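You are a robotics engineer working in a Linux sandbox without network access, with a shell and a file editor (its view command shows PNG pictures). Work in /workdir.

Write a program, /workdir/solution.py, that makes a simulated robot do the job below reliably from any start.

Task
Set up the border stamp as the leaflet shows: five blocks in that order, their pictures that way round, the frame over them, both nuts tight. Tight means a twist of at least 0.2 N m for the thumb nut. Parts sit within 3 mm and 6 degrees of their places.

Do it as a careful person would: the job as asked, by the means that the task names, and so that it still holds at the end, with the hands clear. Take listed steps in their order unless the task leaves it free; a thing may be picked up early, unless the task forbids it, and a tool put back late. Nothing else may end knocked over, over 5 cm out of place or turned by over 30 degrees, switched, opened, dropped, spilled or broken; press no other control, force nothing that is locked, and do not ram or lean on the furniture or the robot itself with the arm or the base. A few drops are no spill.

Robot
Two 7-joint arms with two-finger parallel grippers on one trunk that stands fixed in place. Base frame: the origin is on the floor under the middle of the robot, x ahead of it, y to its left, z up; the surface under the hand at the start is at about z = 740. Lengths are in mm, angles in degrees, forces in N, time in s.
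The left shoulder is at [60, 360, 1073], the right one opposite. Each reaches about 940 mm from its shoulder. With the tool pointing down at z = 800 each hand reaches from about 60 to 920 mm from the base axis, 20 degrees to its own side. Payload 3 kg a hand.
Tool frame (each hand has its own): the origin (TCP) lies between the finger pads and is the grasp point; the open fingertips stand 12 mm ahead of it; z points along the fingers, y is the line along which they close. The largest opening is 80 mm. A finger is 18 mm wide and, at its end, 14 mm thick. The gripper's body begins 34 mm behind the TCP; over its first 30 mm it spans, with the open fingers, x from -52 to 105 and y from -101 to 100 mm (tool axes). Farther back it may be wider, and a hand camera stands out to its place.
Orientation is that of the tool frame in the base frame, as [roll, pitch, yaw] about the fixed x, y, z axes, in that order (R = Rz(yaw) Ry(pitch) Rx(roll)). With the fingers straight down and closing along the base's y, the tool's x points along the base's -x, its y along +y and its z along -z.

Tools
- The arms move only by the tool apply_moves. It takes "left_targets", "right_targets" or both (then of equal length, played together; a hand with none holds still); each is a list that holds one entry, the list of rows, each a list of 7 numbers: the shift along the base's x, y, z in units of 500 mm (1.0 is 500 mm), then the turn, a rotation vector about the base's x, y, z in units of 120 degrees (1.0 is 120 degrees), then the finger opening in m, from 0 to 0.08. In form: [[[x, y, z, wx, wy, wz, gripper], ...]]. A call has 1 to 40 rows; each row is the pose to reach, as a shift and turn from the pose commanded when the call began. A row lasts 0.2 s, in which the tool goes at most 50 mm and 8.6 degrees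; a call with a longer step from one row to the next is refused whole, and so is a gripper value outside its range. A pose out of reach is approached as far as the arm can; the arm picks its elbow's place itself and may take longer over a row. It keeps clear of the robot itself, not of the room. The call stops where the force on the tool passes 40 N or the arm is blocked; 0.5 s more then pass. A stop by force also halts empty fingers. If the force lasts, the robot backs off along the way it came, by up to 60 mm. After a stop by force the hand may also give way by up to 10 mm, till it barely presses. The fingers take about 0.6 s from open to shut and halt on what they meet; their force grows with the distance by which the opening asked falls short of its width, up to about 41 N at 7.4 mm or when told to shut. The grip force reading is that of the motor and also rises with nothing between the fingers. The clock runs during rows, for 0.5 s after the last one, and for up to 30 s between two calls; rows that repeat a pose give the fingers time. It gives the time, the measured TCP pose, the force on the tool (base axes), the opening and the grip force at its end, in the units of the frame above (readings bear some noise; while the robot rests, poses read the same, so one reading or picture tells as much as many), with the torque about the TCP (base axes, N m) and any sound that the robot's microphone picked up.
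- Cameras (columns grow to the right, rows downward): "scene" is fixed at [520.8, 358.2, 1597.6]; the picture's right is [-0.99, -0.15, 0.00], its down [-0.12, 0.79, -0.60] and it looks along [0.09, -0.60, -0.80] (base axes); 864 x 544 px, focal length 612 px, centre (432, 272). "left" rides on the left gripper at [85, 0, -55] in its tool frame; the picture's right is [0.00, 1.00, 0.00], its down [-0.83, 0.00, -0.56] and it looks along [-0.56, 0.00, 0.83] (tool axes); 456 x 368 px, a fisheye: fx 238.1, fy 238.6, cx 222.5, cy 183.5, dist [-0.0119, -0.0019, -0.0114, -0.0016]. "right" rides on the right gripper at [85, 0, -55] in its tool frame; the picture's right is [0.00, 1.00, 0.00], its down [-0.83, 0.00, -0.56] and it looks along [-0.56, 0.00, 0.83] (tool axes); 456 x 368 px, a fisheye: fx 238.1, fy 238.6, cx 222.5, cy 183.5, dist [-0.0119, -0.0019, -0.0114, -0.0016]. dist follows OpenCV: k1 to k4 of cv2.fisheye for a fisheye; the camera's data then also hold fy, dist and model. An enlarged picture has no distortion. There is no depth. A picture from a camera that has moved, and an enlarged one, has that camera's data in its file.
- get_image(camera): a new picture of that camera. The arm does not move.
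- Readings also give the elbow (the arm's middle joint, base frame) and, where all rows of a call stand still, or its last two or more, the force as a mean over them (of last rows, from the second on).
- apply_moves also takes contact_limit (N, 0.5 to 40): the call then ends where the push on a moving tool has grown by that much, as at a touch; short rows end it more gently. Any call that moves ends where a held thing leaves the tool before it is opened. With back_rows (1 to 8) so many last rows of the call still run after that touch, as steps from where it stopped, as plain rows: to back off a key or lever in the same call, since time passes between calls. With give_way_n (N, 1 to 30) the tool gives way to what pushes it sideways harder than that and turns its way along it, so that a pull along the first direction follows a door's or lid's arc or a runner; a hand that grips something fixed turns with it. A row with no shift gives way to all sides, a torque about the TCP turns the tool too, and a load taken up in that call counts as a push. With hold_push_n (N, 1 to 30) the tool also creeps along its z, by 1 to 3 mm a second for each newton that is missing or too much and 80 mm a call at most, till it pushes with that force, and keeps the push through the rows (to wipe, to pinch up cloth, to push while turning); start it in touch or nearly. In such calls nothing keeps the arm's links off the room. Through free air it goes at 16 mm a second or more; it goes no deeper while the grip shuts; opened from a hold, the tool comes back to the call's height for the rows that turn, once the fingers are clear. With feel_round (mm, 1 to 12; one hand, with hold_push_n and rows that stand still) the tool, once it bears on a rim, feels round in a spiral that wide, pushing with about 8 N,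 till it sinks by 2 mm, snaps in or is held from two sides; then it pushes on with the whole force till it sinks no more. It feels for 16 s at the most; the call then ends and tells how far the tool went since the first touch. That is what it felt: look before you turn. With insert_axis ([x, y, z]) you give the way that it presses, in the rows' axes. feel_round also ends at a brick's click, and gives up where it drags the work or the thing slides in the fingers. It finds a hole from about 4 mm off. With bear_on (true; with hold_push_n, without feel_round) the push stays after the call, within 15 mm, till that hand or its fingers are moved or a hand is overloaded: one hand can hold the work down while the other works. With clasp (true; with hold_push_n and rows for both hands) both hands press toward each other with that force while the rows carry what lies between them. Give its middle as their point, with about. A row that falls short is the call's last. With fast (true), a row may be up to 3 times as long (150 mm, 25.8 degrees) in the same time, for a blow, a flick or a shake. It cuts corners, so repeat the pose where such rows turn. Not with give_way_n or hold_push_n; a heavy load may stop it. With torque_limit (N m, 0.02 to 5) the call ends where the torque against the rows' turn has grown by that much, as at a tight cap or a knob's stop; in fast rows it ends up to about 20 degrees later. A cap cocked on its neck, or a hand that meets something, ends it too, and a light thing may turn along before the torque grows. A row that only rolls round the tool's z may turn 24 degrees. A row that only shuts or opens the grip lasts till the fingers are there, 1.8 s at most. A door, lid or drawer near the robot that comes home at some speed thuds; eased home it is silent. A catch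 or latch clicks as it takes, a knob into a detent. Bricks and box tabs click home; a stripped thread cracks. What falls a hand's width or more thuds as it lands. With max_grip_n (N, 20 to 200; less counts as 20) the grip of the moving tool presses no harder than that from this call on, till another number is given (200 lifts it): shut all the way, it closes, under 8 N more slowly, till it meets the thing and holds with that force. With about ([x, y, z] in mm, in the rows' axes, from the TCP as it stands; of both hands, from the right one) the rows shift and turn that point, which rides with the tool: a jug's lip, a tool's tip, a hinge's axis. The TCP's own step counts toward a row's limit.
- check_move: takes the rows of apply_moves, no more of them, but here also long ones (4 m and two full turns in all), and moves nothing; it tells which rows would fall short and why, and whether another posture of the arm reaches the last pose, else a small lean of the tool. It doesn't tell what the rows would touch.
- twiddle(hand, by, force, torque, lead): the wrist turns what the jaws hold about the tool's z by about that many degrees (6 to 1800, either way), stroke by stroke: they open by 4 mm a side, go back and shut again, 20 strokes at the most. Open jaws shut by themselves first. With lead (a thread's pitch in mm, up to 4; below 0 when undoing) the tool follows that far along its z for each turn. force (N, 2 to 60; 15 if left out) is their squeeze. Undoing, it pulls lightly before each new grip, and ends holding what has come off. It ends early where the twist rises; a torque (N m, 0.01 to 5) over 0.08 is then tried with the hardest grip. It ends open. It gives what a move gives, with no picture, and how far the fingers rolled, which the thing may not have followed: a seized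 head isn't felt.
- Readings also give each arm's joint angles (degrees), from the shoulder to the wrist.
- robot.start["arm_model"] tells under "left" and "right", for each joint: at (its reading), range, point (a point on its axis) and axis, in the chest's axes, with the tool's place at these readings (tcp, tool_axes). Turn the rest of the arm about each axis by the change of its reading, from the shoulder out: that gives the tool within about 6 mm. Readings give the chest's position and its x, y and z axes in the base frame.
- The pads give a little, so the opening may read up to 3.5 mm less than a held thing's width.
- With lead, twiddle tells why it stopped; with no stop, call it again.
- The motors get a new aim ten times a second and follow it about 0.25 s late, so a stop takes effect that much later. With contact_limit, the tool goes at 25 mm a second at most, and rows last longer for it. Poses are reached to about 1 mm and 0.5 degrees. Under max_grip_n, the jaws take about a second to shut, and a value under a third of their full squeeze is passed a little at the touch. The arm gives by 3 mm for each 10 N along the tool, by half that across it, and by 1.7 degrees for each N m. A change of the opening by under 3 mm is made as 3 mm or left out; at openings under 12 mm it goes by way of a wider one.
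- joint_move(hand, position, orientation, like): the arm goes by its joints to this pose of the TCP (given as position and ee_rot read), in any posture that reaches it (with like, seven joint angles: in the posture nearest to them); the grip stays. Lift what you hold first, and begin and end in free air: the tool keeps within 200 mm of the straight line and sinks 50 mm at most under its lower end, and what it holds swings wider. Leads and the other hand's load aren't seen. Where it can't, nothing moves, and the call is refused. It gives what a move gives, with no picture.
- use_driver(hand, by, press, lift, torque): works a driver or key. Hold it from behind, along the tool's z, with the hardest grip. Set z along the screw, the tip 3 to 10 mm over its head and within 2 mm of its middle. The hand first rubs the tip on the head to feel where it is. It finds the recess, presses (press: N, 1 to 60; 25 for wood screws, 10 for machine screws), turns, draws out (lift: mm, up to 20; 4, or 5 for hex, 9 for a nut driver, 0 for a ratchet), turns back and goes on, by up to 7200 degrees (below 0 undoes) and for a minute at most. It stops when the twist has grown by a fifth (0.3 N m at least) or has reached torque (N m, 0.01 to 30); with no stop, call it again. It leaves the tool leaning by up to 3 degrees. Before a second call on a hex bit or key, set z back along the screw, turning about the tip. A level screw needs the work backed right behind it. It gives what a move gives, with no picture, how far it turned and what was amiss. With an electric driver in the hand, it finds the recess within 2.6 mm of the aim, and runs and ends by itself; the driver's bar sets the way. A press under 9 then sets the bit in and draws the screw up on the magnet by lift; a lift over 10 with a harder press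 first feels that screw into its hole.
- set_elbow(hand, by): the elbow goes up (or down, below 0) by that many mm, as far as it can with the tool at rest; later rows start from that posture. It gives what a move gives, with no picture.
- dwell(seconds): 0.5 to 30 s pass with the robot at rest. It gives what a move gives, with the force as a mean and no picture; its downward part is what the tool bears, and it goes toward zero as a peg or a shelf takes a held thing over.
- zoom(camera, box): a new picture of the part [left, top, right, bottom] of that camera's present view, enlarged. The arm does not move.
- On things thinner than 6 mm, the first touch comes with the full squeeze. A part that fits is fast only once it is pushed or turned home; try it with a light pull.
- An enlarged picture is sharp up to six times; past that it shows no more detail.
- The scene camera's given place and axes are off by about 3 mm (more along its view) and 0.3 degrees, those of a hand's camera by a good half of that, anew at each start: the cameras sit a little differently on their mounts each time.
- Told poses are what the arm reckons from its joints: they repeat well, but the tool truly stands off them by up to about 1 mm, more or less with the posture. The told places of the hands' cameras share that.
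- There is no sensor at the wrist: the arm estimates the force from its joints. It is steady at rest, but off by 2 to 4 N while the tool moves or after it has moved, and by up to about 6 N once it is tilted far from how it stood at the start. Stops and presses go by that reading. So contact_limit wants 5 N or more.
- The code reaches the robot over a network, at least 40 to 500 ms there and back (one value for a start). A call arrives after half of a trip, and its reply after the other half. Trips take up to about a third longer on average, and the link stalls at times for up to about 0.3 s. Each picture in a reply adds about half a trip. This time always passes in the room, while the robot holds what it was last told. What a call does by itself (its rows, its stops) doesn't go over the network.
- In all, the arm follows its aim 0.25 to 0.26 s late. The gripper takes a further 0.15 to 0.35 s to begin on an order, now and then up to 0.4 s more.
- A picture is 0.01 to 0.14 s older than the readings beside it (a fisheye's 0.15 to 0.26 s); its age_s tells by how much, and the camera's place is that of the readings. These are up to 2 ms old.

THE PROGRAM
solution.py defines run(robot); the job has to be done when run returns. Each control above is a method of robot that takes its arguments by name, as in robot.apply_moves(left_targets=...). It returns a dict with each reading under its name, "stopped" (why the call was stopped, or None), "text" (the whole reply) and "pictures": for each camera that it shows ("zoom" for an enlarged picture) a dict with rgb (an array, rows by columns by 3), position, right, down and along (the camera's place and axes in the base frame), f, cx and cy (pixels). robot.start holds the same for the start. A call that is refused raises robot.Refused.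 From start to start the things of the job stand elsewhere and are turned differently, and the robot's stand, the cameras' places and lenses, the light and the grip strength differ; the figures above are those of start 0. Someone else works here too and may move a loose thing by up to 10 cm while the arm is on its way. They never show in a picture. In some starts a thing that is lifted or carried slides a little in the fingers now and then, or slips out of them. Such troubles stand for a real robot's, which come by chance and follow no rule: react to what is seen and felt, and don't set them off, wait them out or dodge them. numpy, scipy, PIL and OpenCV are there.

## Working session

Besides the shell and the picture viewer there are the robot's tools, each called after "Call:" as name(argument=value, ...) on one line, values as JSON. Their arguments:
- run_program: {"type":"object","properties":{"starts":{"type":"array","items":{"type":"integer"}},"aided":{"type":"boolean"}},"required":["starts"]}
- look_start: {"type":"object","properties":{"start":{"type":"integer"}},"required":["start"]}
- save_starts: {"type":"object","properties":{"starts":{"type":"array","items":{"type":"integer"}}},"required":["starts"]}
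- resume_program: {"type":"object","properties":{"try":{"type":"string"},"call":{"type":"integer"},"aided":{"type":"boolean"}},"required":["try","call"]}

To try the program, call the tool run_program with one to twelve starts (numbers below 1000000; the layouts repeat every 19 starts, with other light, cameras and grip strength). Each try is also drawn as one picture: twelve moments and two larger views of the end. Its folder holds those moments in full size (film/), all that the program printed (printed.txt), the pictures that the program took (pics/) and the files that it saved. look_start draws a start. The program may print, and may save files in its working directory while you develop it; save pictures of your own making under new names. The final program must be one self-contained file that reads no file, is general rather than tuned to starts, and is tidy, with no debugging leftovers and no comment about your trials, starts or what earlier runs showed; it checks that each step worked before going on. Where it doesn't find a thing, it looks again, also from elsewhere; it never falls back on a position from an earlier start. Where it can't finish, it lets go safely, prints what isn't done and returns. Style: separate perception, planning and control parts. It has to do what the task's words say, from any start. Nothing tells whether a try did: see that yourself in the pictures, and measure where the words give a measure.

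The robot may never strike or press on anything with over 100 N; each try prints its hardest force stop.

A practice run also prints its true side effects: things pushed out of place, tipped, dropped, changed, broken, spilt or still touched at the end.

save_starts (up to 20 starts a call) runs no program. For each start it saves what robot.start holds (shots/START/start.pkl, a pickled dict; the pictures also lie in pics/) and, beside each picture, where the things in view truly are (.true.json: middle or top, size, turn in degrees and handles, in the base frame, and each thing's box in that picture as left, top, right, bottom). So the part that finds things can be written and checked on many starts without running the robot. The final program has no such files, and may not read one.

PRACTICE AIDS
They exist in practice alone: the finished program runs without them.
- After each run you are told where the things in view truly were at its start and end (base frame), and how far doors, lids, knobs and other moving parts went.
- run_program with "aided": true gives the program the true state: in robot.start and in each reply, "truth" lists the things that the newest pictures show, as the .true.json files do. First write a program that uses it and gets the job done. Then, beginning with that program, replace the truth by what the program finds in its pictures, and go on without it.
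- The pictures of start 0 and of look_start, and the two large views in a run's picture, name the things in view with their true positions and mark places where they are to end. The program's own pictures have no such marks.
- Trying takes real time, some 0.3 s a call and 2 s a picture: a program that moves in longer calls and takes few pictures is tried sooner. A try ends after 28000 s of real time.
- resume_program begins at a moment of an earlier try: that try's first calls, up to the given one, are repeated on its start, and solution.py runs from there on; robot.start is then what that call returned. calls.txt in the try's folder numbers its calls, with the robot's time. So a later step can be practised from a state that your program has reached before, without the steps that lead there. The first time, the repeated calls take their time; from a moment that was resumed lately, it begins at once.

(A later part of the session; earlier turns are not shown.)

```bash
cd /workdir && ls src dev && cat build.py && cat src/p0_head.py src/p1_geometry.py src/p2_parts.py
```

```text
dev:
base.py
collect.py
env.py
exp1.py
exp2.py
exp3.py
fitgeo.py
kin_test.py
layouts.py
offs.pkl
rect.py
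t_close.py
t_coarse.py
t_leaf.py
t_leaf2.py
t_nutshape.py
t_sup.py
util.py

src:
p0_head.py
p1_geometry.py
p2_parts.py
p3_vision.py
p4_scene.py
p5_arm.py
p6_plan.py
p7_control.py
import sys,glob
extra=sys.argv[1:]
parts=sorted(glob.glob('src/p*.py'))
open('solution.py','w').write(''.join(open(p).read() for p in parts+extra))
"""Sets up the border stamp as its leaflet shows."""

import heapq
import itertools
from dataclasses import dataclass
from functools import cache, cached_property

import cv2
import numpy as np
from scipy import ndimage
from scipy.spatial.transform import Rotation


# ======================================================================================
# Geometry: poses are 4 x 4 matrices, lengths are in mm and angles in degrees
# ======================================================================================

X, Y, Z = np.eye(3)
CORNERS = np.array(list(itertools.product((-1.0, 1.0), repeat=3)))


def pose_of(axes=None, place=None):
    pose = np.eye(4)
    if axes is not None:
        pose[:3, :3] = axes
    if place is not None:
        pose[:3, 3] = place
    return pose


def shift(x=0.0, y=0.0, z=0.0):
    return pose_of(place=(x, y, z))


def turn(axis, angle):
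    return pose_of(cv2.Rodrigues(np.radians(angle) * np.asarray(axis, float))[0])


def invert(pose):
    return pose_of(pose[:3, :3].T, -pose[:3, :3].T @ pose[:3, 3])


def carry(pose, points):
    """Points given in the frame `pose`, expressed in the frame that it is given in."""
    return np.asarray(points, float) @ pose[:3, :3].T + pose[:3, 3]


def unit(vectors):
    return vectors / np.maximum(np.linalg.norm(vectors, axis=-1, keepdims=True), 1e-12)


def wrap(angle):
    return (angle + 180.0) % 360.0 - 180.0


def rotation_vector(axes):
    return Rotation.from_matrix(axes[:3, :3]).as_rotvec(degrees=True)


def angle_between(a, b):
    return float(np.degrees(np.arccos(np.clip(unit(a) @ unit(b), -1.0, 1.0))))


def heading(vector):
    return float(np.degrees(np.arctan2(vector[1], vector[0])))


def swing(a, b):
    """The shortest turn that takes direction a to direction b."""
    return turn(unit(np.cross(a, b)), angle_between(a, b))


def turned_in_place(pose, rotation):
    return pose_of(rotation[:3, :3] @ pose[:3, :3], pose[:3, 3])


def levelled(pose, about):
    """The pose stood upright, turned about a point of its own frame."""
    return turned_in_place(pose @ shift(*about), swing(pose[:3, 2], Z)) @ shift(*-about)


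def tilt_of(pose):
    return angle_between(pose[:3, 2], Z)


def pose_gap(a, b):
    """Distance and angle between two poses."""
    return (float(np.linalg.norm(a[:3, 3] - b[:3, 3])),
            float(np.linalg.norm(rotation_vector(a[:3, :3] @ b[:3, :3].T))))


class Boxes:
    """A set of oriented boxes."""

    def __init__(self, poses=(), halves=()):
        self.poses = np.reshape(np.asarray(poses, float), (-1, 4, 4))
        self.halves = np.reshape(np.asarray(halves, float), (-1, 3))

    @classmethod
    def spanning(cls, *spans):
        """Boxes along the axes, each given as (x from, x to, y from, y to, z from, z to)."""
        spans = np.reshape(np.asarray(spans, float), (-1, 3, 2))
        return cls([shift(*middle) for middle in spans.mean(2)], np.ptp(spans, axis=2) / 2)

    def __add__(self, other):
        return Boxes(np.concatenate([self.poses, other.poses]),
                     np.concatenate([self.halves, other.halves]))

    def at(self, pose):
        return Boxes(pose @ self.poses, self.halves)

    def swept_back(self, length):
        """Boxes along the axes, drawn out by this length against z."""
        return Boxes(shift(z=-length / 2) @ self.poses, self.halves + length / 2 * Z)

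    def near(self, point, radius):
        local = np.einsum("nij,ni->nj", self.poses[:, :3, :3], point - self.poses[:, :3, 3])
        keep = np.linalg.norm(np.maximum(np.abs(local) - self.halves, 0), axis=1) < radius
        return Boxes(self.poses[keep], self.halves[keep])

    def lowest(self):
        return float((self.poses[:, 2, 3] - (np.abs(self.poses[:, 2, :3]) * self.halves).sum(1)).min())

    def corners(self):
        local = CORNERS[None] * self.halves[:, None]
        return np.einsum("nij,nkj->nki", self.poses[:, :3, :3], local) + self.poses[:, None, :3, 3]

    def clearance(self, other):
        """The least gap to the other boxes along their separating axes; negative in overlap."""
        if not len(self.poses) or not len(other.poses):
            return np.inf
        apart = other.poses[None, :, :3, 3] - self.poses[:, None, :3, 3]
        mine = self.poses[:, None, :3, :3].swapaxes(-1, -2)
        theirs = other.poses[None, :, :3, :3].swapaxes(-1, -2)
        mine, theirs = np.broadcast_arrays(mine, theirs)
        crossed = np.cross(mine[:, :, :, None], theirs[:, :, None]).reshape(*apart.shape[:2], 9, 3)
        axes = np.concatenate([mine, theirs, unit(crossed + 1e-9)], axis=2)
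        reach = (np.abs(axes @ mine.swapaxes(-1, -2)) * self.halves[:, None, None]).sum(-1)
        reach += (np.abs(axes @ theirs.swapaxes(-1, -2)) * other.halves[None, :, None]).sum(-1)
        return float((np.abs((axes * apart[:, :, None]).sum(-1)) - reach).max(-1).min())

    def distance(self, points):
        """How far each point lies outside the nearest box."""
        if not len(self.poses):
            return np.full(len(points), np.inf)
        local = (points[None] - self.poses[:, None, :3, 3]) @ self.poses[:, :3, :3]
        return np.linalg.norm(np.maximum(np.abs(local) - self.halves[:, None], 0), axis=2).min(0)

    def hide(self, eye, points, spare=0.5):
        """Which points lie behind a box as seen from the eye, by more than `spare`."""
        if not len(self.poses):
            return np.zeros(len(points), bool)
        length = np.linalg.norm(points - eye, axis=1)
        origin = (eye - self.poses[:, None, :3, 3]) @ self.poses[:, :3, :3]
        rays = unit(points - eye)[None] @ self.poses[:, :3, :3] + 1e-12
        low, high = ((side * self.halves[:, None] - origin) / rays for side in (-1, 1))
        enter, leave = np.minimum(low, high).max(2), np.maximum(low, high).min(2)
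        return ((enter < leave) & (enter > 0) & (enter < length - spare)).any(0)


# ======================================================================================
# The kit's dimensions
# ======================================================================================

TABLE_Z = 740.0
MAT_SIZE = (660.0, 240.0, 7.0)

# Block: origin under its foot, z toward the picture, y toward the picture's head.
BLOCK_FOOT = Boxes.spanning((-11, 11, -14, 14, 0, 8))
BLOCK = BLOCK_FOOT + Boxes.spanning((-9.95, 9.95, -9.95, 9.95, 4, 37.8))
BLOCK_TOP, BLOCK_RELIEF, BLOCK_WIDTH, BLOCK_ROUNDING = 37.8, 1.4, 20.0, 1.1
BLOCK_MIDDLE = 19.0 * Z

# Holder: origin in the middle of its top, x along it to the robot's right.
HOLDER_Z = TABLE_Z + 52.8
POCKET_XS, POCKET_SIZE, POCKET_DEPTH = 26.0 * np.arange(-2, 3), (22.8, 28.8), 7.8
STUD_XS, STUD_RADIUS, STUD_TIP_RADIUS, STUD_HEIGHT = (-100.0, 100.0), 3.0, 2.1, 16.2
STUD_PITCH, STUD_PLAIN_END = 1.0, 5.0
HOLDER = Boxes.spanning(
    (-114, 114, -22, 22, -46, 0), (-125, -74, -33, 33, -46, -6), (74, 125, -33, 33, -46, -6),
    *[(x - 3, x + 3, -3, 3, 0, STUD_HEIGHT) for x in STUD_XS])
FRAME_RESTS = Boxes.spanning((-84, -76, -97, -67, -46, -36), (76, 84, -97, -67, -46, -36))

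# Frame: origin in the middle of its underside, x along it.
FRAME_SIZE, FRAME_WINDOW, FRAME_HOLE_RADIUS = (228.0, 44.0, 5.0), (125.5, 20.8), 3.2
FRAME = Boxes.spanning((-114, 114, -22, 22, 0, 5))
FRAME_SEAT_Z = 0.2

# Nut: origin in the middle of its underside, x toward a flute.
NUT_RADIUS, NUT_HEIGHT, NUT_RING, NUT_FLUTES, NUT_FLUTE_DEPTH = 13.27, 14.0, (3.17, 4.53), 12, 0.7
NUT = Boxes([shift(z=7) @ turn(Z, angle) for angle in (0, 45, 90, 135)], [(12.6, 5.3, 7)] * 4)

# Leaflet: origin in the middle of its lower edge, x to the right, y up the sheet.
LEAFLET_SIZE, LEAFLET_LEAN = (420.0, 297.0), 63.0
LEAFLET_TOP_VIEW = (126.0, 67.0)  # the middle of the panel "from above"
LEAFLET = Boxes.spanning((-210, 210, 0, 297, -60, 0))
```

```bash
cd /workdir && cat src/p3_vision.py
```

```text
# ======================================================================================
# Perception: pictures and colours
# ======================================================================================

# Where each block colour lies in the chroma plane: hue, saturation and its spread.
COLOURS = {"orange": (53, 0.56, 0.20), "yellow": (77, 0.52, 0.21), "pink": (16, 0.235, 0.10),
           "blue": (-108, 0.40, 0.18), "red": (33, 0.60, 0.24), "green": (142, 0.36, 0.16)}


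def chroma(rgb):
    """Where colours lie in the chroma plane, whatever their brightness."""
    red, green, blue = np.moveaxis(rgb + 2, -1, 0)
    return np.array([1.225 * (red - green), 0.707 * (red + green - 2 * blue)]) / (red + green + blue)


class View:
    """A picture with its camera. `blind` is what stands in the way, such as the gripper."""

    def __init__(self, picture, offset=(0.0, 0.0, 0.0), blind=Boxes()):
        left, _, right = np.linalg.svd(np.transpose([picture[k] for k in ("right", "down", "along")]))
        self.axes = left @ right
        self.eye = np.asarray(picture["position"], float) + self.axes @ offset
        self.focal = np.array([picture["f"], picture.get("fy", picture["f"])])
        self.centre = np.array([picture["cx"], picture["cy"]]) - 0.5
        self.fisheye = np.asarray(picture["dist"]) if picture.get("model") == "fisheye" else None
        self.rgb = cv2.GaussianBlur(picture["rgb"].astype(np.float32), (0, 0), 0.7)
        self.size = np.array(self.rgb.shape[1::-1])
        self.blind = blind
        self._cues = {}

    def _bend(self, angle):
        return 1 + sum(k * angle ** (2 * n + 2) for n, k in enumerate(self.fisheye))

    def project(self, points):
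        local = (points - self.eye) @ self.axes
        if self.fisheye is None:
            return self.centre + self.focal * local[..., :2] / np.maximum(local[..., 2:], 1e-3)
        angle = np.minimum(np.arctan2(np.linalg.norm(local[..., :2], axis=-1), local[..., 2]), 1.4)
        return self.centre + self.focal * unit(local[..., :2]) * (angle * self._bend(angle))[..., None]

    def rays(self, pixels):
        flat = (np.asarray(pixels, float) - self.centre) / self.focal
        if self.fisheye is not None:
            radius = angle = np.linalg.norm(flat, axis=-1, keepdims=True)
            for _ in range(4):
                angle = np.minimum(radius / self._bend(angle), 1.4)
            flat = unit(flat) * np.tan(angle)
        return unit(np.concatenate([flat, np.ones_like(flat[..., :1])], axis=-1) @ self.axes.T)

    def on_level(self, pixel, height):
        """Where the ray through a pixel meets the level plane at this height."""
        ray = self.rays(pixel)
        return self.eye + ray * (height - self.eye[2]) / min(ray[2], -1e-3)

    def pixel_size(self, point):
        return float(np.linalg.norm(point - self.eye) / self.focal[0])

    def covers(self, points, border=3):
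        pixels = self.project(points)
        inside = ((pixels > border) & (pixels < self.size - 1 - border)).all(-1)
        return inside & (unit(points - self.eye) @ self.axes[:, 2] > 0.5)

    def shows(self, points):
        return self.covers(points) & ~self.blind.hide(self.eye, points)

    def sample(self, image, points):
        """The image at a two-dimensional array of points in space."""
        pixels = self.project(points).astype(np.float32)
        return cv2.remap(image, pixels, None, cv2.INTER_LINEAR, borderMode=cv2.BORDER_REPLICATE)

    def cue(self, name):
        """An image that is above zero where the picture looks like the named material."""
        if name not in self._cues:
            self._cues[name] = self._make_cue(name).astype(np.float32)
        return self._cues[name]

    def _make_cue(self, name):
        u, v = chroma(self.rgb)

        def tint(hue, saturation, spread, width):
            cos, sin = np.cos(np.radians(hue)), np.sin(np.radians(hue))
            off = np.hypot((u * cos + v * sin - saturation) / spread, (v * cos - u * sin) / width)
            return np.clip(2 * (1 - off), -1, 1)

        if name in COLOURS:
            return tint(*COLOURS[name], 0.085 if name == "pink" else 0.11)
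        if name == "wood":
            return tint(56, 0.21, 0.13, 0.08)
        if name == "warm":
            return (0.4 * u + 0.92 * v) / 0.1
        if name == "ground":
            return np.clip(np.minimum(-0.85 * u - 0.53 * v - 0.03, 0.24 - np.hypot(u, v)) / 0.03, -1, 1)
        if name == "grey":
            return np.clip((0.115 - np.hypot(u, v)) / 0.05, -1.5, 1)
        if name == "bright":
            total = self.rgb.sum(2) + 6
            return np.log(total / np.median(total)) / 0.25
        if name == "pale":
            return np.minimum(np.minimum(self.cue("grey"), -self.cue("ground")), self.cue("bright") + 1)
        raise KeyError(name)

    @cached_property
    def clear_pixels(self):
        """Mask of the pixels that the lens shows and nothing blinds."""
        rows, columns = np.mgrid[2:self.size[1]:4, 2:self.size[0]:4]
        far = self.eye + 2000 * self.rays(np.c_[columns.ravel(), rows.ravel()])
        clear = ~self.blind.hide(self.eye, far) & (unit(far - self.eye) @ self.axes[:, 2] > 0.55)
        clear = ndimage.binary_erosion(clear.reshape(rows.shape), iterations=2, border_value=1)
        return cv2.resize(clear.astype(np.uint8), tuple(self.size), interpolation=cv2.INTER_NEAREST) > 0

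    def sees_clearly(self, grid):
        return self.covers(grid) & (self.sample(self.clear_pixels.astype(np.float32), grid) > 0.5)


def plane_grid(pose, xs, ys):
    """Points of a pose's x-y plane, with x along the columns and y along the rows."""
    x, y = np.meshgrid(xs, ys)
    return carry(pose, np.stack([x, y, np.zeros_like(x)], axis=-1))


def blobs(mask, least):
    """The connected parts of a mask that have at least so many pixels, with holes filled."""
    count, labels, stats, _ = cv2.connectedComponentsWithStats(mask.astype(np.uint8))
    return [ndimage.binary_fill_holes(labels == k) for k in range(1, count)
            if stats[k, cv2.CC_STAT_AREA] >= least]


def middle_of(mask):
    return np.argwhere(mask).mean(0)[::-1]


# ======================================================================================
# Perception: finding things in a wide picture
# ======================================================================================

def find_strip(views, height, cues, inside, around, yaws):
    """Best level placement of a flat shape; returns (pose, match from 0 to 1).

    `inside` and `around` are rectangles (x from, x to, y from, y to) in the shape's frame,
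    which should show the first and the second of the cues.
    """
    step = 3.0
    xs, ys = np.arange(280, 1100, step), np.arange(-750, 450, step)
    grid = plane_grid(shift(z=height), xs, ys)
    weights = [view.sees_clearly(grid) * 1e6 / ((grid - view.eye) ** 2).sum(-1) for view in views]
    maps = [((0.005 + sum(weight * (view.sample(view.cue(name), grid) > 0) for view, weight in zip(views, weights)))
             / (0.01 + sum(weights))).astype(np.float32) for name in cues]
    radius = np.ceil(np.abs(around).max() * 1.1 / step)
    offsets = np.arange(-radius, radius + 1) * step
    best = (None, 0.0)
    for yaw in yaws:
        x, y, _ = np.moveaxis(plane_grid(turn(Z, -yaw), offsets, offsets), -1, 0)
        match = 1.0
        for image, group in [(maps[0], inside)] + [(maps[1], [span]) for span in around]:
            kernel = sum((x > a) & (x < b) & (y > c) & (y < d) for a, b, c, d in group).astype(np.float32)
            share = cv2.filter2D(image, -1, kernel / kernel.sum(), borderType=cv2.BORDER_CONSTANT)
            match = match * (share if image is maps[0] else 0.6 + 0.4 * share)
        row, column = np.unravel_index(match.argmax(), match.shape)
        if match[row, column] > best[1]:
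            best = (shift(xs[column], ys[row], height) @ turn(Z, yaw), float(match[row, column]))
    return best


def spot_holder(views):
    around = [(-70, 70, 28, 40), (-70, 70, -62, -50), (134, 146, -25, 25), (-146, -134, -25, 25)]
    pose, match = find_strip(views, HOLDER_Z, ("wood", "ground"), [(-120, 120, -21, 21)], around,
                             np.arange(-180, 0, 4.0))
    return pose if match > 0.45 else None


def spot_frame(views, height):
    inside = [(-112, -65, -20, 20), (65, 112, -20, 20), (-65, 65, 12, 20), (-65, 65, -20, -12)]
    around = [(-110, 110, 25, 31), (-110, 110, -34, -28), (118, 126, -20, 20), (-126, -118, -20, 20),
              (-58, 58, -6, 6)]
    pose, match = find_strip(views, height, ("pale", "ground"), inside, around, np.arange(-180, 0, 3.0))
    return pose @ shift(z=-FRAME_SIZE[2]) if match > 0.4 else None


def spot_leaflet(views):
    around = [(-200, 200, -14, -2), (-230, -216, -4, 10), (216, 230, -4, 10)]
    pose, match = find_strip(views, TABLE_Z, ("pale", "ground"), [(-208, 208, 2, 12)], around,
                             np.arange(-130, -49, 2.0))
    return pose @ turn(X, LEAFLET_LEAN) if match > 0.5 else None


def ground_around(view, place, radius):
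    """The share of a circle round a place that shows the mat or the table."""
    angles = np.linspace(0, 2 * np.pi, 40, endpoint=False)
    ring = place + radius * np.c_[np.cos(angles), np.sin(angles), np.zeros(40)]
    return float(np.mean(view.sample(view.cue("ground"), ring[None]) > 0))


def spot_blocks(view, colour, height):
    """Candidates (score, place) for the block of this colour."""
    found = []
    mask = ndimage.binary_opening((view.cue(colour) > 0) & view.clear_pixels, np.ones((2, 2)))
    for blob in blobs(ndimage.binary_closing(mask, iterations=2), 25):
        place = view.on_level(middle_of(blob), height)
        area = blob.sum() * view.pixel_size(place) ** 2
        ground = ground_around(view, place, 38)
        if 200 < area < 2200 and ground > 0.15 and view.pixel_size(place) < 2.6:
            found.append((min(area / 700, 1) * min(ground / 0.4, 1) - 0.1 * view.pixel_size(place), place))
    return found


def spot_nuts(view, height):
    """Candidates (score, place) for nuts: colourless discs on the ground, best with a brass eye."""
    xs, ys = (np.arange(-420, 420, 1.5) + view.eye[k] for k in (0, 1))
    grid = plane_grid(shift(z=height), xs, ys)
    seen = view.sees_clearly(grid)
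    radius = np.hypot(*np.mgrid[-16:17, -16:17]) * 1.5

    def mean_over(image, inner, outer):
        kernel = ((radius >= inner) & (radius <= outer)).astype(np.float32)
        return cv2.filter2D(image.astype(np.float32), -1, kernel / kernel.sum())

    ground, grey, warm, bright = (view.sample(view.cue(name), grid)
                                  for name in ("ground", "grey", "warm", "bright"))
    body = mean_over(seen & (ground < 0.3) & (grey > -0.3) & (bright < 2.5), 6.5, 11)
    free = mean_over(ground > 0, 19, 24)
    brass = mean_over(warm, 0, 5) - mean_over(warm, 7, 11)
    score = body * np.clip(free / 0.7, 0, 1) * np.clip(0.45 + brass, 0, 1.5)
    peaks = (score > 0.35) & (score == ndimage.maximum_filter(score, 21))
    return [(score[tuple(at)] / 1.5 - 0.1 * view.pixel_size(grid[tuple(at)]), grid[tuple(at)])
            for at in np.argwhere(peaks)]


# ======================================================================================
# Perception: fitting a part's outline to close pictures
# ======================================================================================

@dataclass
class Edges:
    """Points on edges; across each, along its normal, the cue falls (None: any contrast will do)."""
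    points: np.ndarray
    normals: np.ndarray
    cue: str | None

    def only(self, keep):
        return Edges(self.points[keep], self.normals[keep], self.cue)

    def at(self, pose):
        return Edges(carry(pose, self.points), self.normals @ pose[:3, :3].T, self.cue)


@dataclass
class Fit:
    pose: np.ndarray
    support: float  # the share of the visible outline that the pictures bear out


def sight_normals(points, tangents, outward, eye):
    """Directions across both the edge and the line of sight, pointing out of the part."""
    normals = unit(np.cross(tangents, points - eye))
    return normals * np.where((normals * outward).sum(-1, keepdims=True) < 0, -1, 1)


def line_edges(start, end, outward, eye, cue, spacing=2.0):
    start, end = np.array(start, float), np.array(end, float)
    points = np.linspace(start, end, max(2, int(np.linalg.norm(end - start) / spacing)))
    return Edges(points, sight_normals(points, end - start, np.asarray(outward), eye), cue)


def rectangle_edges(x, size, height, eye, cue, corner=1.5, hole=False):
    """The sides of a level rectangle around (x, 0), less its corners."""
    a, b = np.array(size[:2]) / 2
    sides = [((x - a + corner, side * b, height), (x + a - corner, side * b, height), side * Y)
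             for side in (-1, 1)]
    sides += [((x + side * a, corner - b, height), (x + side * a, b - corner, height), side * X)
              for side in (-1, 1)]
    return [line_edges(start, end, -out if hole else out, eye, cue) for start, end, out in sides]


def circle_edges(centre, radius, eye, cue, count=40, hole=False):
    angles = np.linspace(0, 2 * np.pi, count, endpoint=False)
    radial = np.c_[np.cos(angles), np.sin(angles), np.zeros(count)]
    points = centre + radius * radial
    return Edges(points, sight_normals(points, np.cross(Z, radial), -radial if hole else radial, eye), cue)


def cylinder_edges(foot, radius, height, eye, cue, spacing=1.0):
    """The two straight sides of an upright cylinder's silhouette."""
    toward = (eye - foot) * (1, 1, 0)
    angle = np.degrees(np.arccos(min(radius / np.linalg.norm(toward), 1.0)))
    sides = [turn(Z, side * angle)[:3, :3] @ unit(toward) for side in (-1, 1)]
    return [line_edges(foot + radius * out + Z, foot + radius * out + (height - 1) * Z, out, eye, cue, spacing)
            for out in sides]


def block_outline(colour):
    """The silhouette of the two rounded boxes that make a block."""
    def outline(eye):
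        points, normals = [], []
        for k in (0, 1):
            middle, core = BLOCK.poses[k, :3, 3], BLOCK.halves[k] - BLOCK_ROUNDING
            other = Boxes(BLOCK.poses[1 - k], BLOCK.halves[1 - k] + 0.2)
            for along, corner in itertools.product(range(3), CORNERS):
                if corner[along] > 0:
                    continue
                tangent = np.eye(3)[along]
                start, outward = middle + corner * core, corner * (1 - tangent)
                line = line_edges(start, start + 2 * core * tangent, outward, eye, colour, 1.2)
                if (line.normals[0] * outward >= 0).all():
                    rim = line.points + BLOCK_ROUNDING * line.normals
                    free = ~other.hide(eye, rim, -np.inf)
                    points.append(rim[free])
                    normals.append(line.normals[free])
        return [Edges(np.concatenate(points), np.concatenate(normals), colour)]
    return outline


def holder_outline(empty_pockets):
< truncated lines 315-353 >
... np.roll(rim, -1, axis=0) - np.roll(rim, 1, axis=0)
    edges = nut_ring_outline(eye)
    for height, outward in ((0.0, -1), (NUT_HEIGHT, 1)):
        points = rim + height * Z
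        seen = ((eye[2] - height) * outward > 0) | ((unit(rim) * unit(eye - points)).sum(1) > 0.25)
        normals = sight_normals(points, tangents, unit(rim) + 0.01 * outward * Z, eye)
        edges.append(Edges(points, normals, None).only(seen))
    return edges


def leaflet_outline(eye):
    half = LEAFLET_SIZE[0] / 2
    edges = [line_edges((5 - half, 0, 0), (half - 5, 0, 0), -Y, eye, "pale", 6)]
    return edges + [line_edges((side * half, 4, 0), (side * half, 110, 0), side * X, eye, "pale", 3)
                    for side in (-1, 1)]


def find_edges(view, edges, reach):
    """How far along its normal each edge point is seen (NaN where it is not seen)."""
    step = 0.7 * view.pixel_size(edges.points.mean(0))
    count = int(max(reach / step, 3)) + 4
    offsets = np.arange(-count, count + 1) * step
    lines = edges.points[:, None] + offsets[:, None] * edges.normals[:, None]
    contrast = np.linalg.norm(np.gradient(view.sample(view.rgb, lines), axis=1), axis=2)[:, 3:-3]
    fall = np.ones_like(contrast)
    if edges.cue:
        cue = view.sample(view.cue(edges.cue), lines)
        fall = np.clip(cue[:, :-6] - cue[:, 6:], 0, 1)
    offsets = offsets[3:-3]
    best = (contrast * fall * np.exp(-0.7 * (offsets / offsets[-1]) ** 2))[:, 1:-1].argmax(1) + 1
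    rows = np.arange(len(best))
    before, peak, after = (contrast[rows, best + k] for k in (-1, 0, 1))
    fine = np.clip((after - before) / np.maximum(2 * (2 * peak - before - after), 1e-6), -1, 1)
    return np.where((fall[rows, best] > 0.3) & (peak > 1.0), offsets[best] + fine * step, np.nan)


def fit_outline(views, outline, pose, reaches=(4, 2, 1, 0.5, 0.5), tilt_spread=20.0, place_spread=20.0):
    """Refines a pose until the outline lies on the edges in the pictures.

    The spreads tell how far the fit may stray from the given pose where the edges say little.
    """
    first, support = pose, 0.0
    lever = np.radians(1.0)
    stiffness = np.r_[np.ones(3) / place_spread, 1 / tilt_spread, 1 / tilt_spread, 1 / 20.0] ** 2
    for reach in reaches:
        slopes, gaps, pixels = [], [], []
        for view in views:
            for edges in outline(carry(invert(pose), view.eye)):
                edges = edges.at(pose)
                edges = edges.only(view.shows(edges.points))
                if len(edges.points):
                    gaps.append(find_edges(view, edges, reach))
                    slopes.append(np.c_[edges.normals, lever * np.cross(edges.points - pose[:3, 3], edges.normals)])
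                    pixels.append(np.full(len(edges.points), view.pixel_size(edges.points.mean(0))))
        if not gaps:
            return Fit(pose, 0.0)
        slopes, gaps, pixels = (np.concatenate(parts) for parts in (slopes, gaps, pixels))
        found, gaps = np.isfinite(gaps), np.nan_to_num(gaps)
        strayed = np.r_[pose[:3, 3] - first[:3, 3], rotation_vector(pose[:3, :3] @ first[:3, :3].T)]
        change = np.zeros(6)
        for scale in (1.0, 0.5, 0.25, 0.15, 0.15):
            misfit = (gaps - slopes @ change) / np.maximum(scale * reach, 0.6 * pixels)
            weights = found / (1 + misfit ** 2) / (2 * pixels + 0.2 * reach) ** 2
            change = np.linalg.solve((slopes.T * weights) @ slopes + np.diag(stiffness),
                                     (slopes.T * weights) @ gaps - stiffness * strayed)
        support = float(np.mean(found & (np.abs(gaps - slopes @ change) < 0.25 + pixels)))
        pose = shift(*change[:3]) @ turned_in_place(pose, turn(unit(change[3:]), np.linalg.norm(change[3:])))
    return Fit(pose, support if found.sum() >= 25 else 0.0)


def locate_frame(views):
    """The frame's pose, on its rests, on the table or on the holder; None if it is not seen."""
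    for height in TABLE_Z + np.array([22.0, 7.0, 57.0]):
        guess = spot_frame(views, height)
        if guess is not None:
            fit = fit_outline(views, frame_outline, guess, (9, 6, 4, 3, 2, 1, 0.5, 0.5))
            if fit.support > 0.75:
                return fit
    return None


def camera_offset(views, fits, known=None):
    """Where the camera truly sits, in its own axes, and the holder's place; None if the views disagree.

    A camera that is off its told place sees the holder shifted, and the shift turns with it.
    """
    slopes = [np.c_[np.eye(3), -view.axes] / 0.5 for view in views]
    values = [fit.pose[:3, 3] / 0.5 for fit in fits]
    spreads = np.array([100.0, 100.0, 0.2, 3.0, 3.0, 3.0] if known is None else [0.3] * 3 + [3.0] * 3)
    expected = np.r_[fits[0].pose[:2, 3] if known is None else known[:2], HOLDER_Z, 0.0, 0.0, 0.0]
    solution = np.linalg.lstsq(np.vstack(slopes + [np.diag(1 / spreads)]),
                               np.concatenate(values + [expected / spreads]), rcond=None)[0]
    misfit = np.abs(np.vstack(slopes) @ solution - np.concatenate(values)).max() * 0.5
    return (solution[3:], solution[:3]) if misfit < 2.0 else None


def spread_directions(count):
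    heights = 1 - 2 * (np.arange(count) + 0.5) / count
    angles = np.arange(count) * np.pi * (3 - np.sqrt(5))
    return np.c_[np.sqrt(1 - heights ** 2)[:, None] * np.c_[np.cos(angles), np.sin(angles)], heights]


BLOCK_TURNS = np.array([(swing(Z, axis) @ turn(Z, spin))[:3, :3]
                        for axis in spread_directions(260) for spin in range(0, 180, 12)])


def block_blob(view, colour, near):
    """The patch of this colour that best fits a block near a place, or None."""
    size = view.pixel_size(near)
    mask = ndimage.binary_opening(view.cue(colour) > 0, iterations=max(1, int(0.6 / size)))
    patches = blobs(ndimage.binary_closing(mask, iterations=max(1, int(1.0 / size))), 200 / size ** 2)
    return min(patches, key=lambda patch: np.linalg.norm(middle_of(patch) - view.project(near)), default=None)


def block_guesses(view, blob, near, count):
    """Poses whose convex silhouette is most like the patch's, all well apart."""
    border = cv2.convexHull(np.argwhere(blob)[:, ::-1].astype(np.float32))[:, 0]
    frame = swing(Z, view.rays(middle_of(blob)))[:3, :3]
    rays, distance = view.rays(border) @ frame, np.linalg.norm(near - view.eye)
    angles = np.linspace(0, 2 * np.pi, 32, endpoint=False)
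    sides = np.c_[np.cos(angles), np.sin(angles)]
    seen = (distance * rays[:, :2] / rays[:, 2:] @ sides.T).max(0) - BLOCK_ROUNDING
    core = Boxes(BLOCK.poses, BLOCK.halves - BLOCK_ROUNDING).corners().reshape(-1, 3) - BLOCK_MIDDLE
    corners = core @ BLOCK_TURNS.swapaxes(1, 2) @ frame
    widths = (corners[..., :2] / (1 + corners[..., 2:] / distance) @ sides.T).max(1)
    shifts = (seen - widths) @ sides / 16
    scales = np.clip(seen.mean() / widths.mean(1), 0.9, 1.12)
    misfit = np.abs(seen - shifts @ sides.T - scales[:, None] * widths).mean(1)
    guesses = []
    while len(guesses) < count:
        k = misfit.argmin()
        middle = view.eye + frame @ np.r_[shifts[k], distance] / scales[k]
        guesses.append(pose_of(BLOCK_TURNS[k], middle - BLOCK_TURNS[k] @ BLOCK_MIDDLE))
        alike = (BLOCK_TURNS[:, :, 2] @ BLOCK_TURNS[k, :, 2] > 0.93) & (
            np.abs(BLOCK_TURNS[:, :, 0] @ BLOCK_TURNS[k, :, 0]) > 0.9)
        misfit[alike] = np.inf
    return guesses


def block_mismatch(view, colour, pose):
    """The area in mm2 over which a picture disagrees with the block at this pose."""
    middle = carry(pose, BLOCK_MIDDLE)
    steps = np.arange(-30, 30, 0.6)
    grid = plane_grid(pose_of(swing(Z, middle - view.eye)[:3, :3], middle), steps, steps)
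    points = grid.reshape(-1, 3)
    coloured = view.sample(view.cue(colour), grid).ravel() > 0
    wrong = Boxes(BLOCK.poses, BLOCK.halves - 0.2).at(pose).hide(view.eye, points, -np.inf) != coloured
    if carry(invert(pose), view.eye)[2] > BLOCK_TOP:
        relief, core = (Boxes.spanning((-half, half, -half, half, BLOCK_TOP, BLOCK_TOP + 1.4)).at(pose)
                        .hide(view.eye, points, -np.inf) for half in (8.5, 2.0))
        wrong = np.where(core, coloured, wrong & ~relief)
    return float((wrong & view.shows(points)).sum() * 0.36)


def locate_block(views, colour, near):
    """The block's pose in any attitude, up to a half turn about its axis; None if it is not seen."""
    best, least = None, np.inf
    for view in views:
        blob = block_blob(view, colour, near)
        for guess in block_guesses(view, blob, near, 8) if blob is not None else ():
            fit = fit_outline(views, block_outline(colour), guess, (4, 3, 2, 1, 0.5))
            cost = np.mean([block_mismatch(seen, colour, fit.pose) for seen in views])
            cost += 100 * (1 - fit.support)
            if cost < least:
                best, least = fit, cost
    return best if least < 130 and best.support > 0.6 else None


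def brass_rings(view, near):
    """Ellipses of bright rings round dark holes that have the size of a nut's, nearest first."""
    width = 2 * NUT_RING[1] / view.pixel_size(near)
    rings = []
    for level in np.geomspace(30, 235, 14):
        mask = (view.rgb[..., 0] > level).astype(np.uint8)
        contours, links = cv2.findContours(mask, cv2.RETR_CCOMP, cv2.CHAIN_APPROX_NONE)
        for hole, (*_, parent) in zip(contours, links[0] if contours else ()):
            if parent < 0 or len(hole) < 12:
                continue
            outer, inner = cv2.fitEllipse(contours[parent]), cv2.fitEllipse(hole)
            filled = cv2.contourArea(contours[parent]) / max(np.pi / 4 * np.prod(outer[1]), 1e-6)
            if (0.7 < outer[1][1] / width < 1.5 and 0.55 < inner[1][1] / outer[1][1] < 0.85
                    and np.hypot(*np.subtract(outer[0], inner[0])) < 0.08 * width and abs(filled - 1) < 0.04):
                rings.append((np.array(outer[0]), (np.array(outer[1]) + inner[1]) / 2, outer[2]))
    return sorted(rings, key=lambda ring: np.linalg.norm(ring[0] - view.project(near)))


def nut_guesses(view, ring):
    """The two poses of a nut whose ring would look like this ellipse."""
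    centre, (narrow, wide), angle = ring
    along = wide / 2 * np.array([-np.sin(np.radians(angle)), np.cos(np.radians(angle))])
    ray, ends = view.rays(centre), view.rays([centre - along, centre + along])
    face = view.eye + ray * sum(NUT_RING) / np.linalg.norm(ends[1] - ends[0])
    lean = np.degrees(np.arccos(narrow / wide))
    return [shift(*face) @ turn(unit(ends[1] - ends[0]), side * lean) @ swing(Z, -ray) @ shift(z=-NUT_HEIGHT)
            for side in (-1, 1)]


def refine_nut(views, pose, **spreads):
    """Fits the ring first, and then the whole outline at each turn of the flutes."""
    pose = fit_outline(views, nut_ring_outline, pose, (3, 2, 1, 0.5), **spreads).pose
    return max((fit_outline(views, nut_outline, pose @ turn(Z, spin), (1.5, 1, 0.7, 0.5, 0.4), **spreads)
                for spin in np.arange(4) * 90 / NUT_FLUTES), key=lambda fit: fit.support)


def locate_nut(views, near):
    """The nut's pose, with its z upward; None if it is not seen."""
    fits = [refine_nut(views, guess) for view in views
            for ring in brass_rings(view, near)[:1] for guess in nut_guesses(view, ring)]
    best = max(fits, key=lambda fit: fit.support, default=None)
    if best is None or best.support < 0.55:
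        return None
    return best if best.pose[2, 2] > 0 else Fit(best.pose @ shift(z=NUT_HEIGHT) @ turn(X, 180), best.support)


# ======================================================================================
# Perception: the leaflet and the blocks' pictures
# ======================================================================================

MOTIF_STEPS = np.linspace(-0.5, 0.5, 48) * BLOCK_WIDTH
MOTIF_INNER = (slice(4, -4),) * 2


def face_colour(patch):
    """The colour of a block's face round its picture."""
    rim = np.maximum(*np.abs(np.meshgrid(MOTIF_STEPS, MOTIF_STEPS)))
    return np.median(patch[(rim > 7.0) & (rim < 8.8)], axis=0)


def motif_of(patch):
    """From 0 on a face's colour to 1 on its dark picture."""
    face = face_colour(patch)
    tint = face - face.mean()
    return np.clip(1 - patch @ tint / max(face @ tint, 1e-6), 0, 1).astype(np.float32)


def colour_name(rgb):
    def distance(name):
        hue, saturation, _ = COLOURS[name]
        return np.hypot(*(chroma(rgb) - saturation * np.array([np.cos(np.radians(hue)), np.sin(np.radians(hue))])))
    return min(COLOURS, key=distance)


def read_row(view, leaflet):
    """The top view's five (colour, picture) from left to right; None if it can't be read."""
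    step = 0.25
    xs, ys = (np.arange(-reach, reach, step) + middle for reach, middle in zip((75, 45), LEAFLET_TOP_VIEW))
    grid = plane_grid(leaflet, xs, ys)
    sheet = view.sample(view.rgb, grid)
    sheet /= np.median(sheet[view.covers(grid)], axis=0)
    ink = ((sheet.min(2) < 0.42) | (np.ptp(sheet, axis=2) > 0.2)) & view.covers(grid)
    for blob in blobs(ndimage.binary_opening(ndimage.binary_closing(ink, iterations=2), iterations=4), 500 / step ** 2):
        (column, row), sides, angle = cv2.minAreaRect(np.argwhere(blob)[:, ::-1].astype(np.float32))
        if not (5.2 < max(sides) / min(sides) < 6.5 and blob.sum() > 0.88 * np.prod(sides)):
            continue
        scale = max(sides) * step / (FRAME_WINDOW[0] + 0.8)
        window = leaflet @ shift(xs[0] + column * step, ys[0] + row * step) @ turn(Z, wrap(4 * angle) / 4)
        grey = view.sample(view.rgb, plane_grid(window, scale * POCKET_XS, scale * np.array([-16, 16])))
        faces = [view.sample(view.rgb, plane_grid(window, scale * (x + MOTIF_STEPS), scale * MOTIF_STEPS))
                 * grey.mean() / grey.mean((0, 1)) for x in POCKET_XS]
        row = [(colour_name(face_colour(face)), motif_of(face)) for face in faces]
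        if len(dict(row)) == len(row):
            return row
    return None


def likeness(motif, seen):
    return float(cv2.matchTemplate(motif * np.pad(np.ones((42, 42), np.float32), 3), seen[MOTIF_INNER],
                                   cv2.TM_CCOEFF_NORMED).max())


def lopsidedness(motif):
    """How much a half turn changes a picture."""
    return likeness(motif, motif) - likeness(motif[::-1, ::-1], motif)


def way_round(view, pose, motif):
    """Above zero if the block's picture lies as the motif does, below zero if it is reversed."""
    eye = carry(invert(pose), view.eye) - BLOCK_TOP * Z
    grid = plane_grid(pose @ shift(z=BLOCK_TOP + BLOCK_RELIEF), MOTIF_STEPS, MOTIF_STEPS)
    if unit(eye)[2] < 0.4 or not view.shows(grid[8:-7:8, 8:-7:8].reshape(-1, 3)).all():
        return 0.0
    seen = motif_of(view.sample(view.rgb, grid))
    wall = BLOCK_RELIEF * eye[1::-1] / eye[2] * len(MOTIF_STEPS) / BLOCK_WIDTH
    upright, reverse = (likeness(np.max([ndimage.shift(picture, wall * part, order=1) for part in (0, 0.5, 1)], axis=0),
                                 seen) for picture in (motif, motif[::-1, ::-1]))
    return upright - reverse
```

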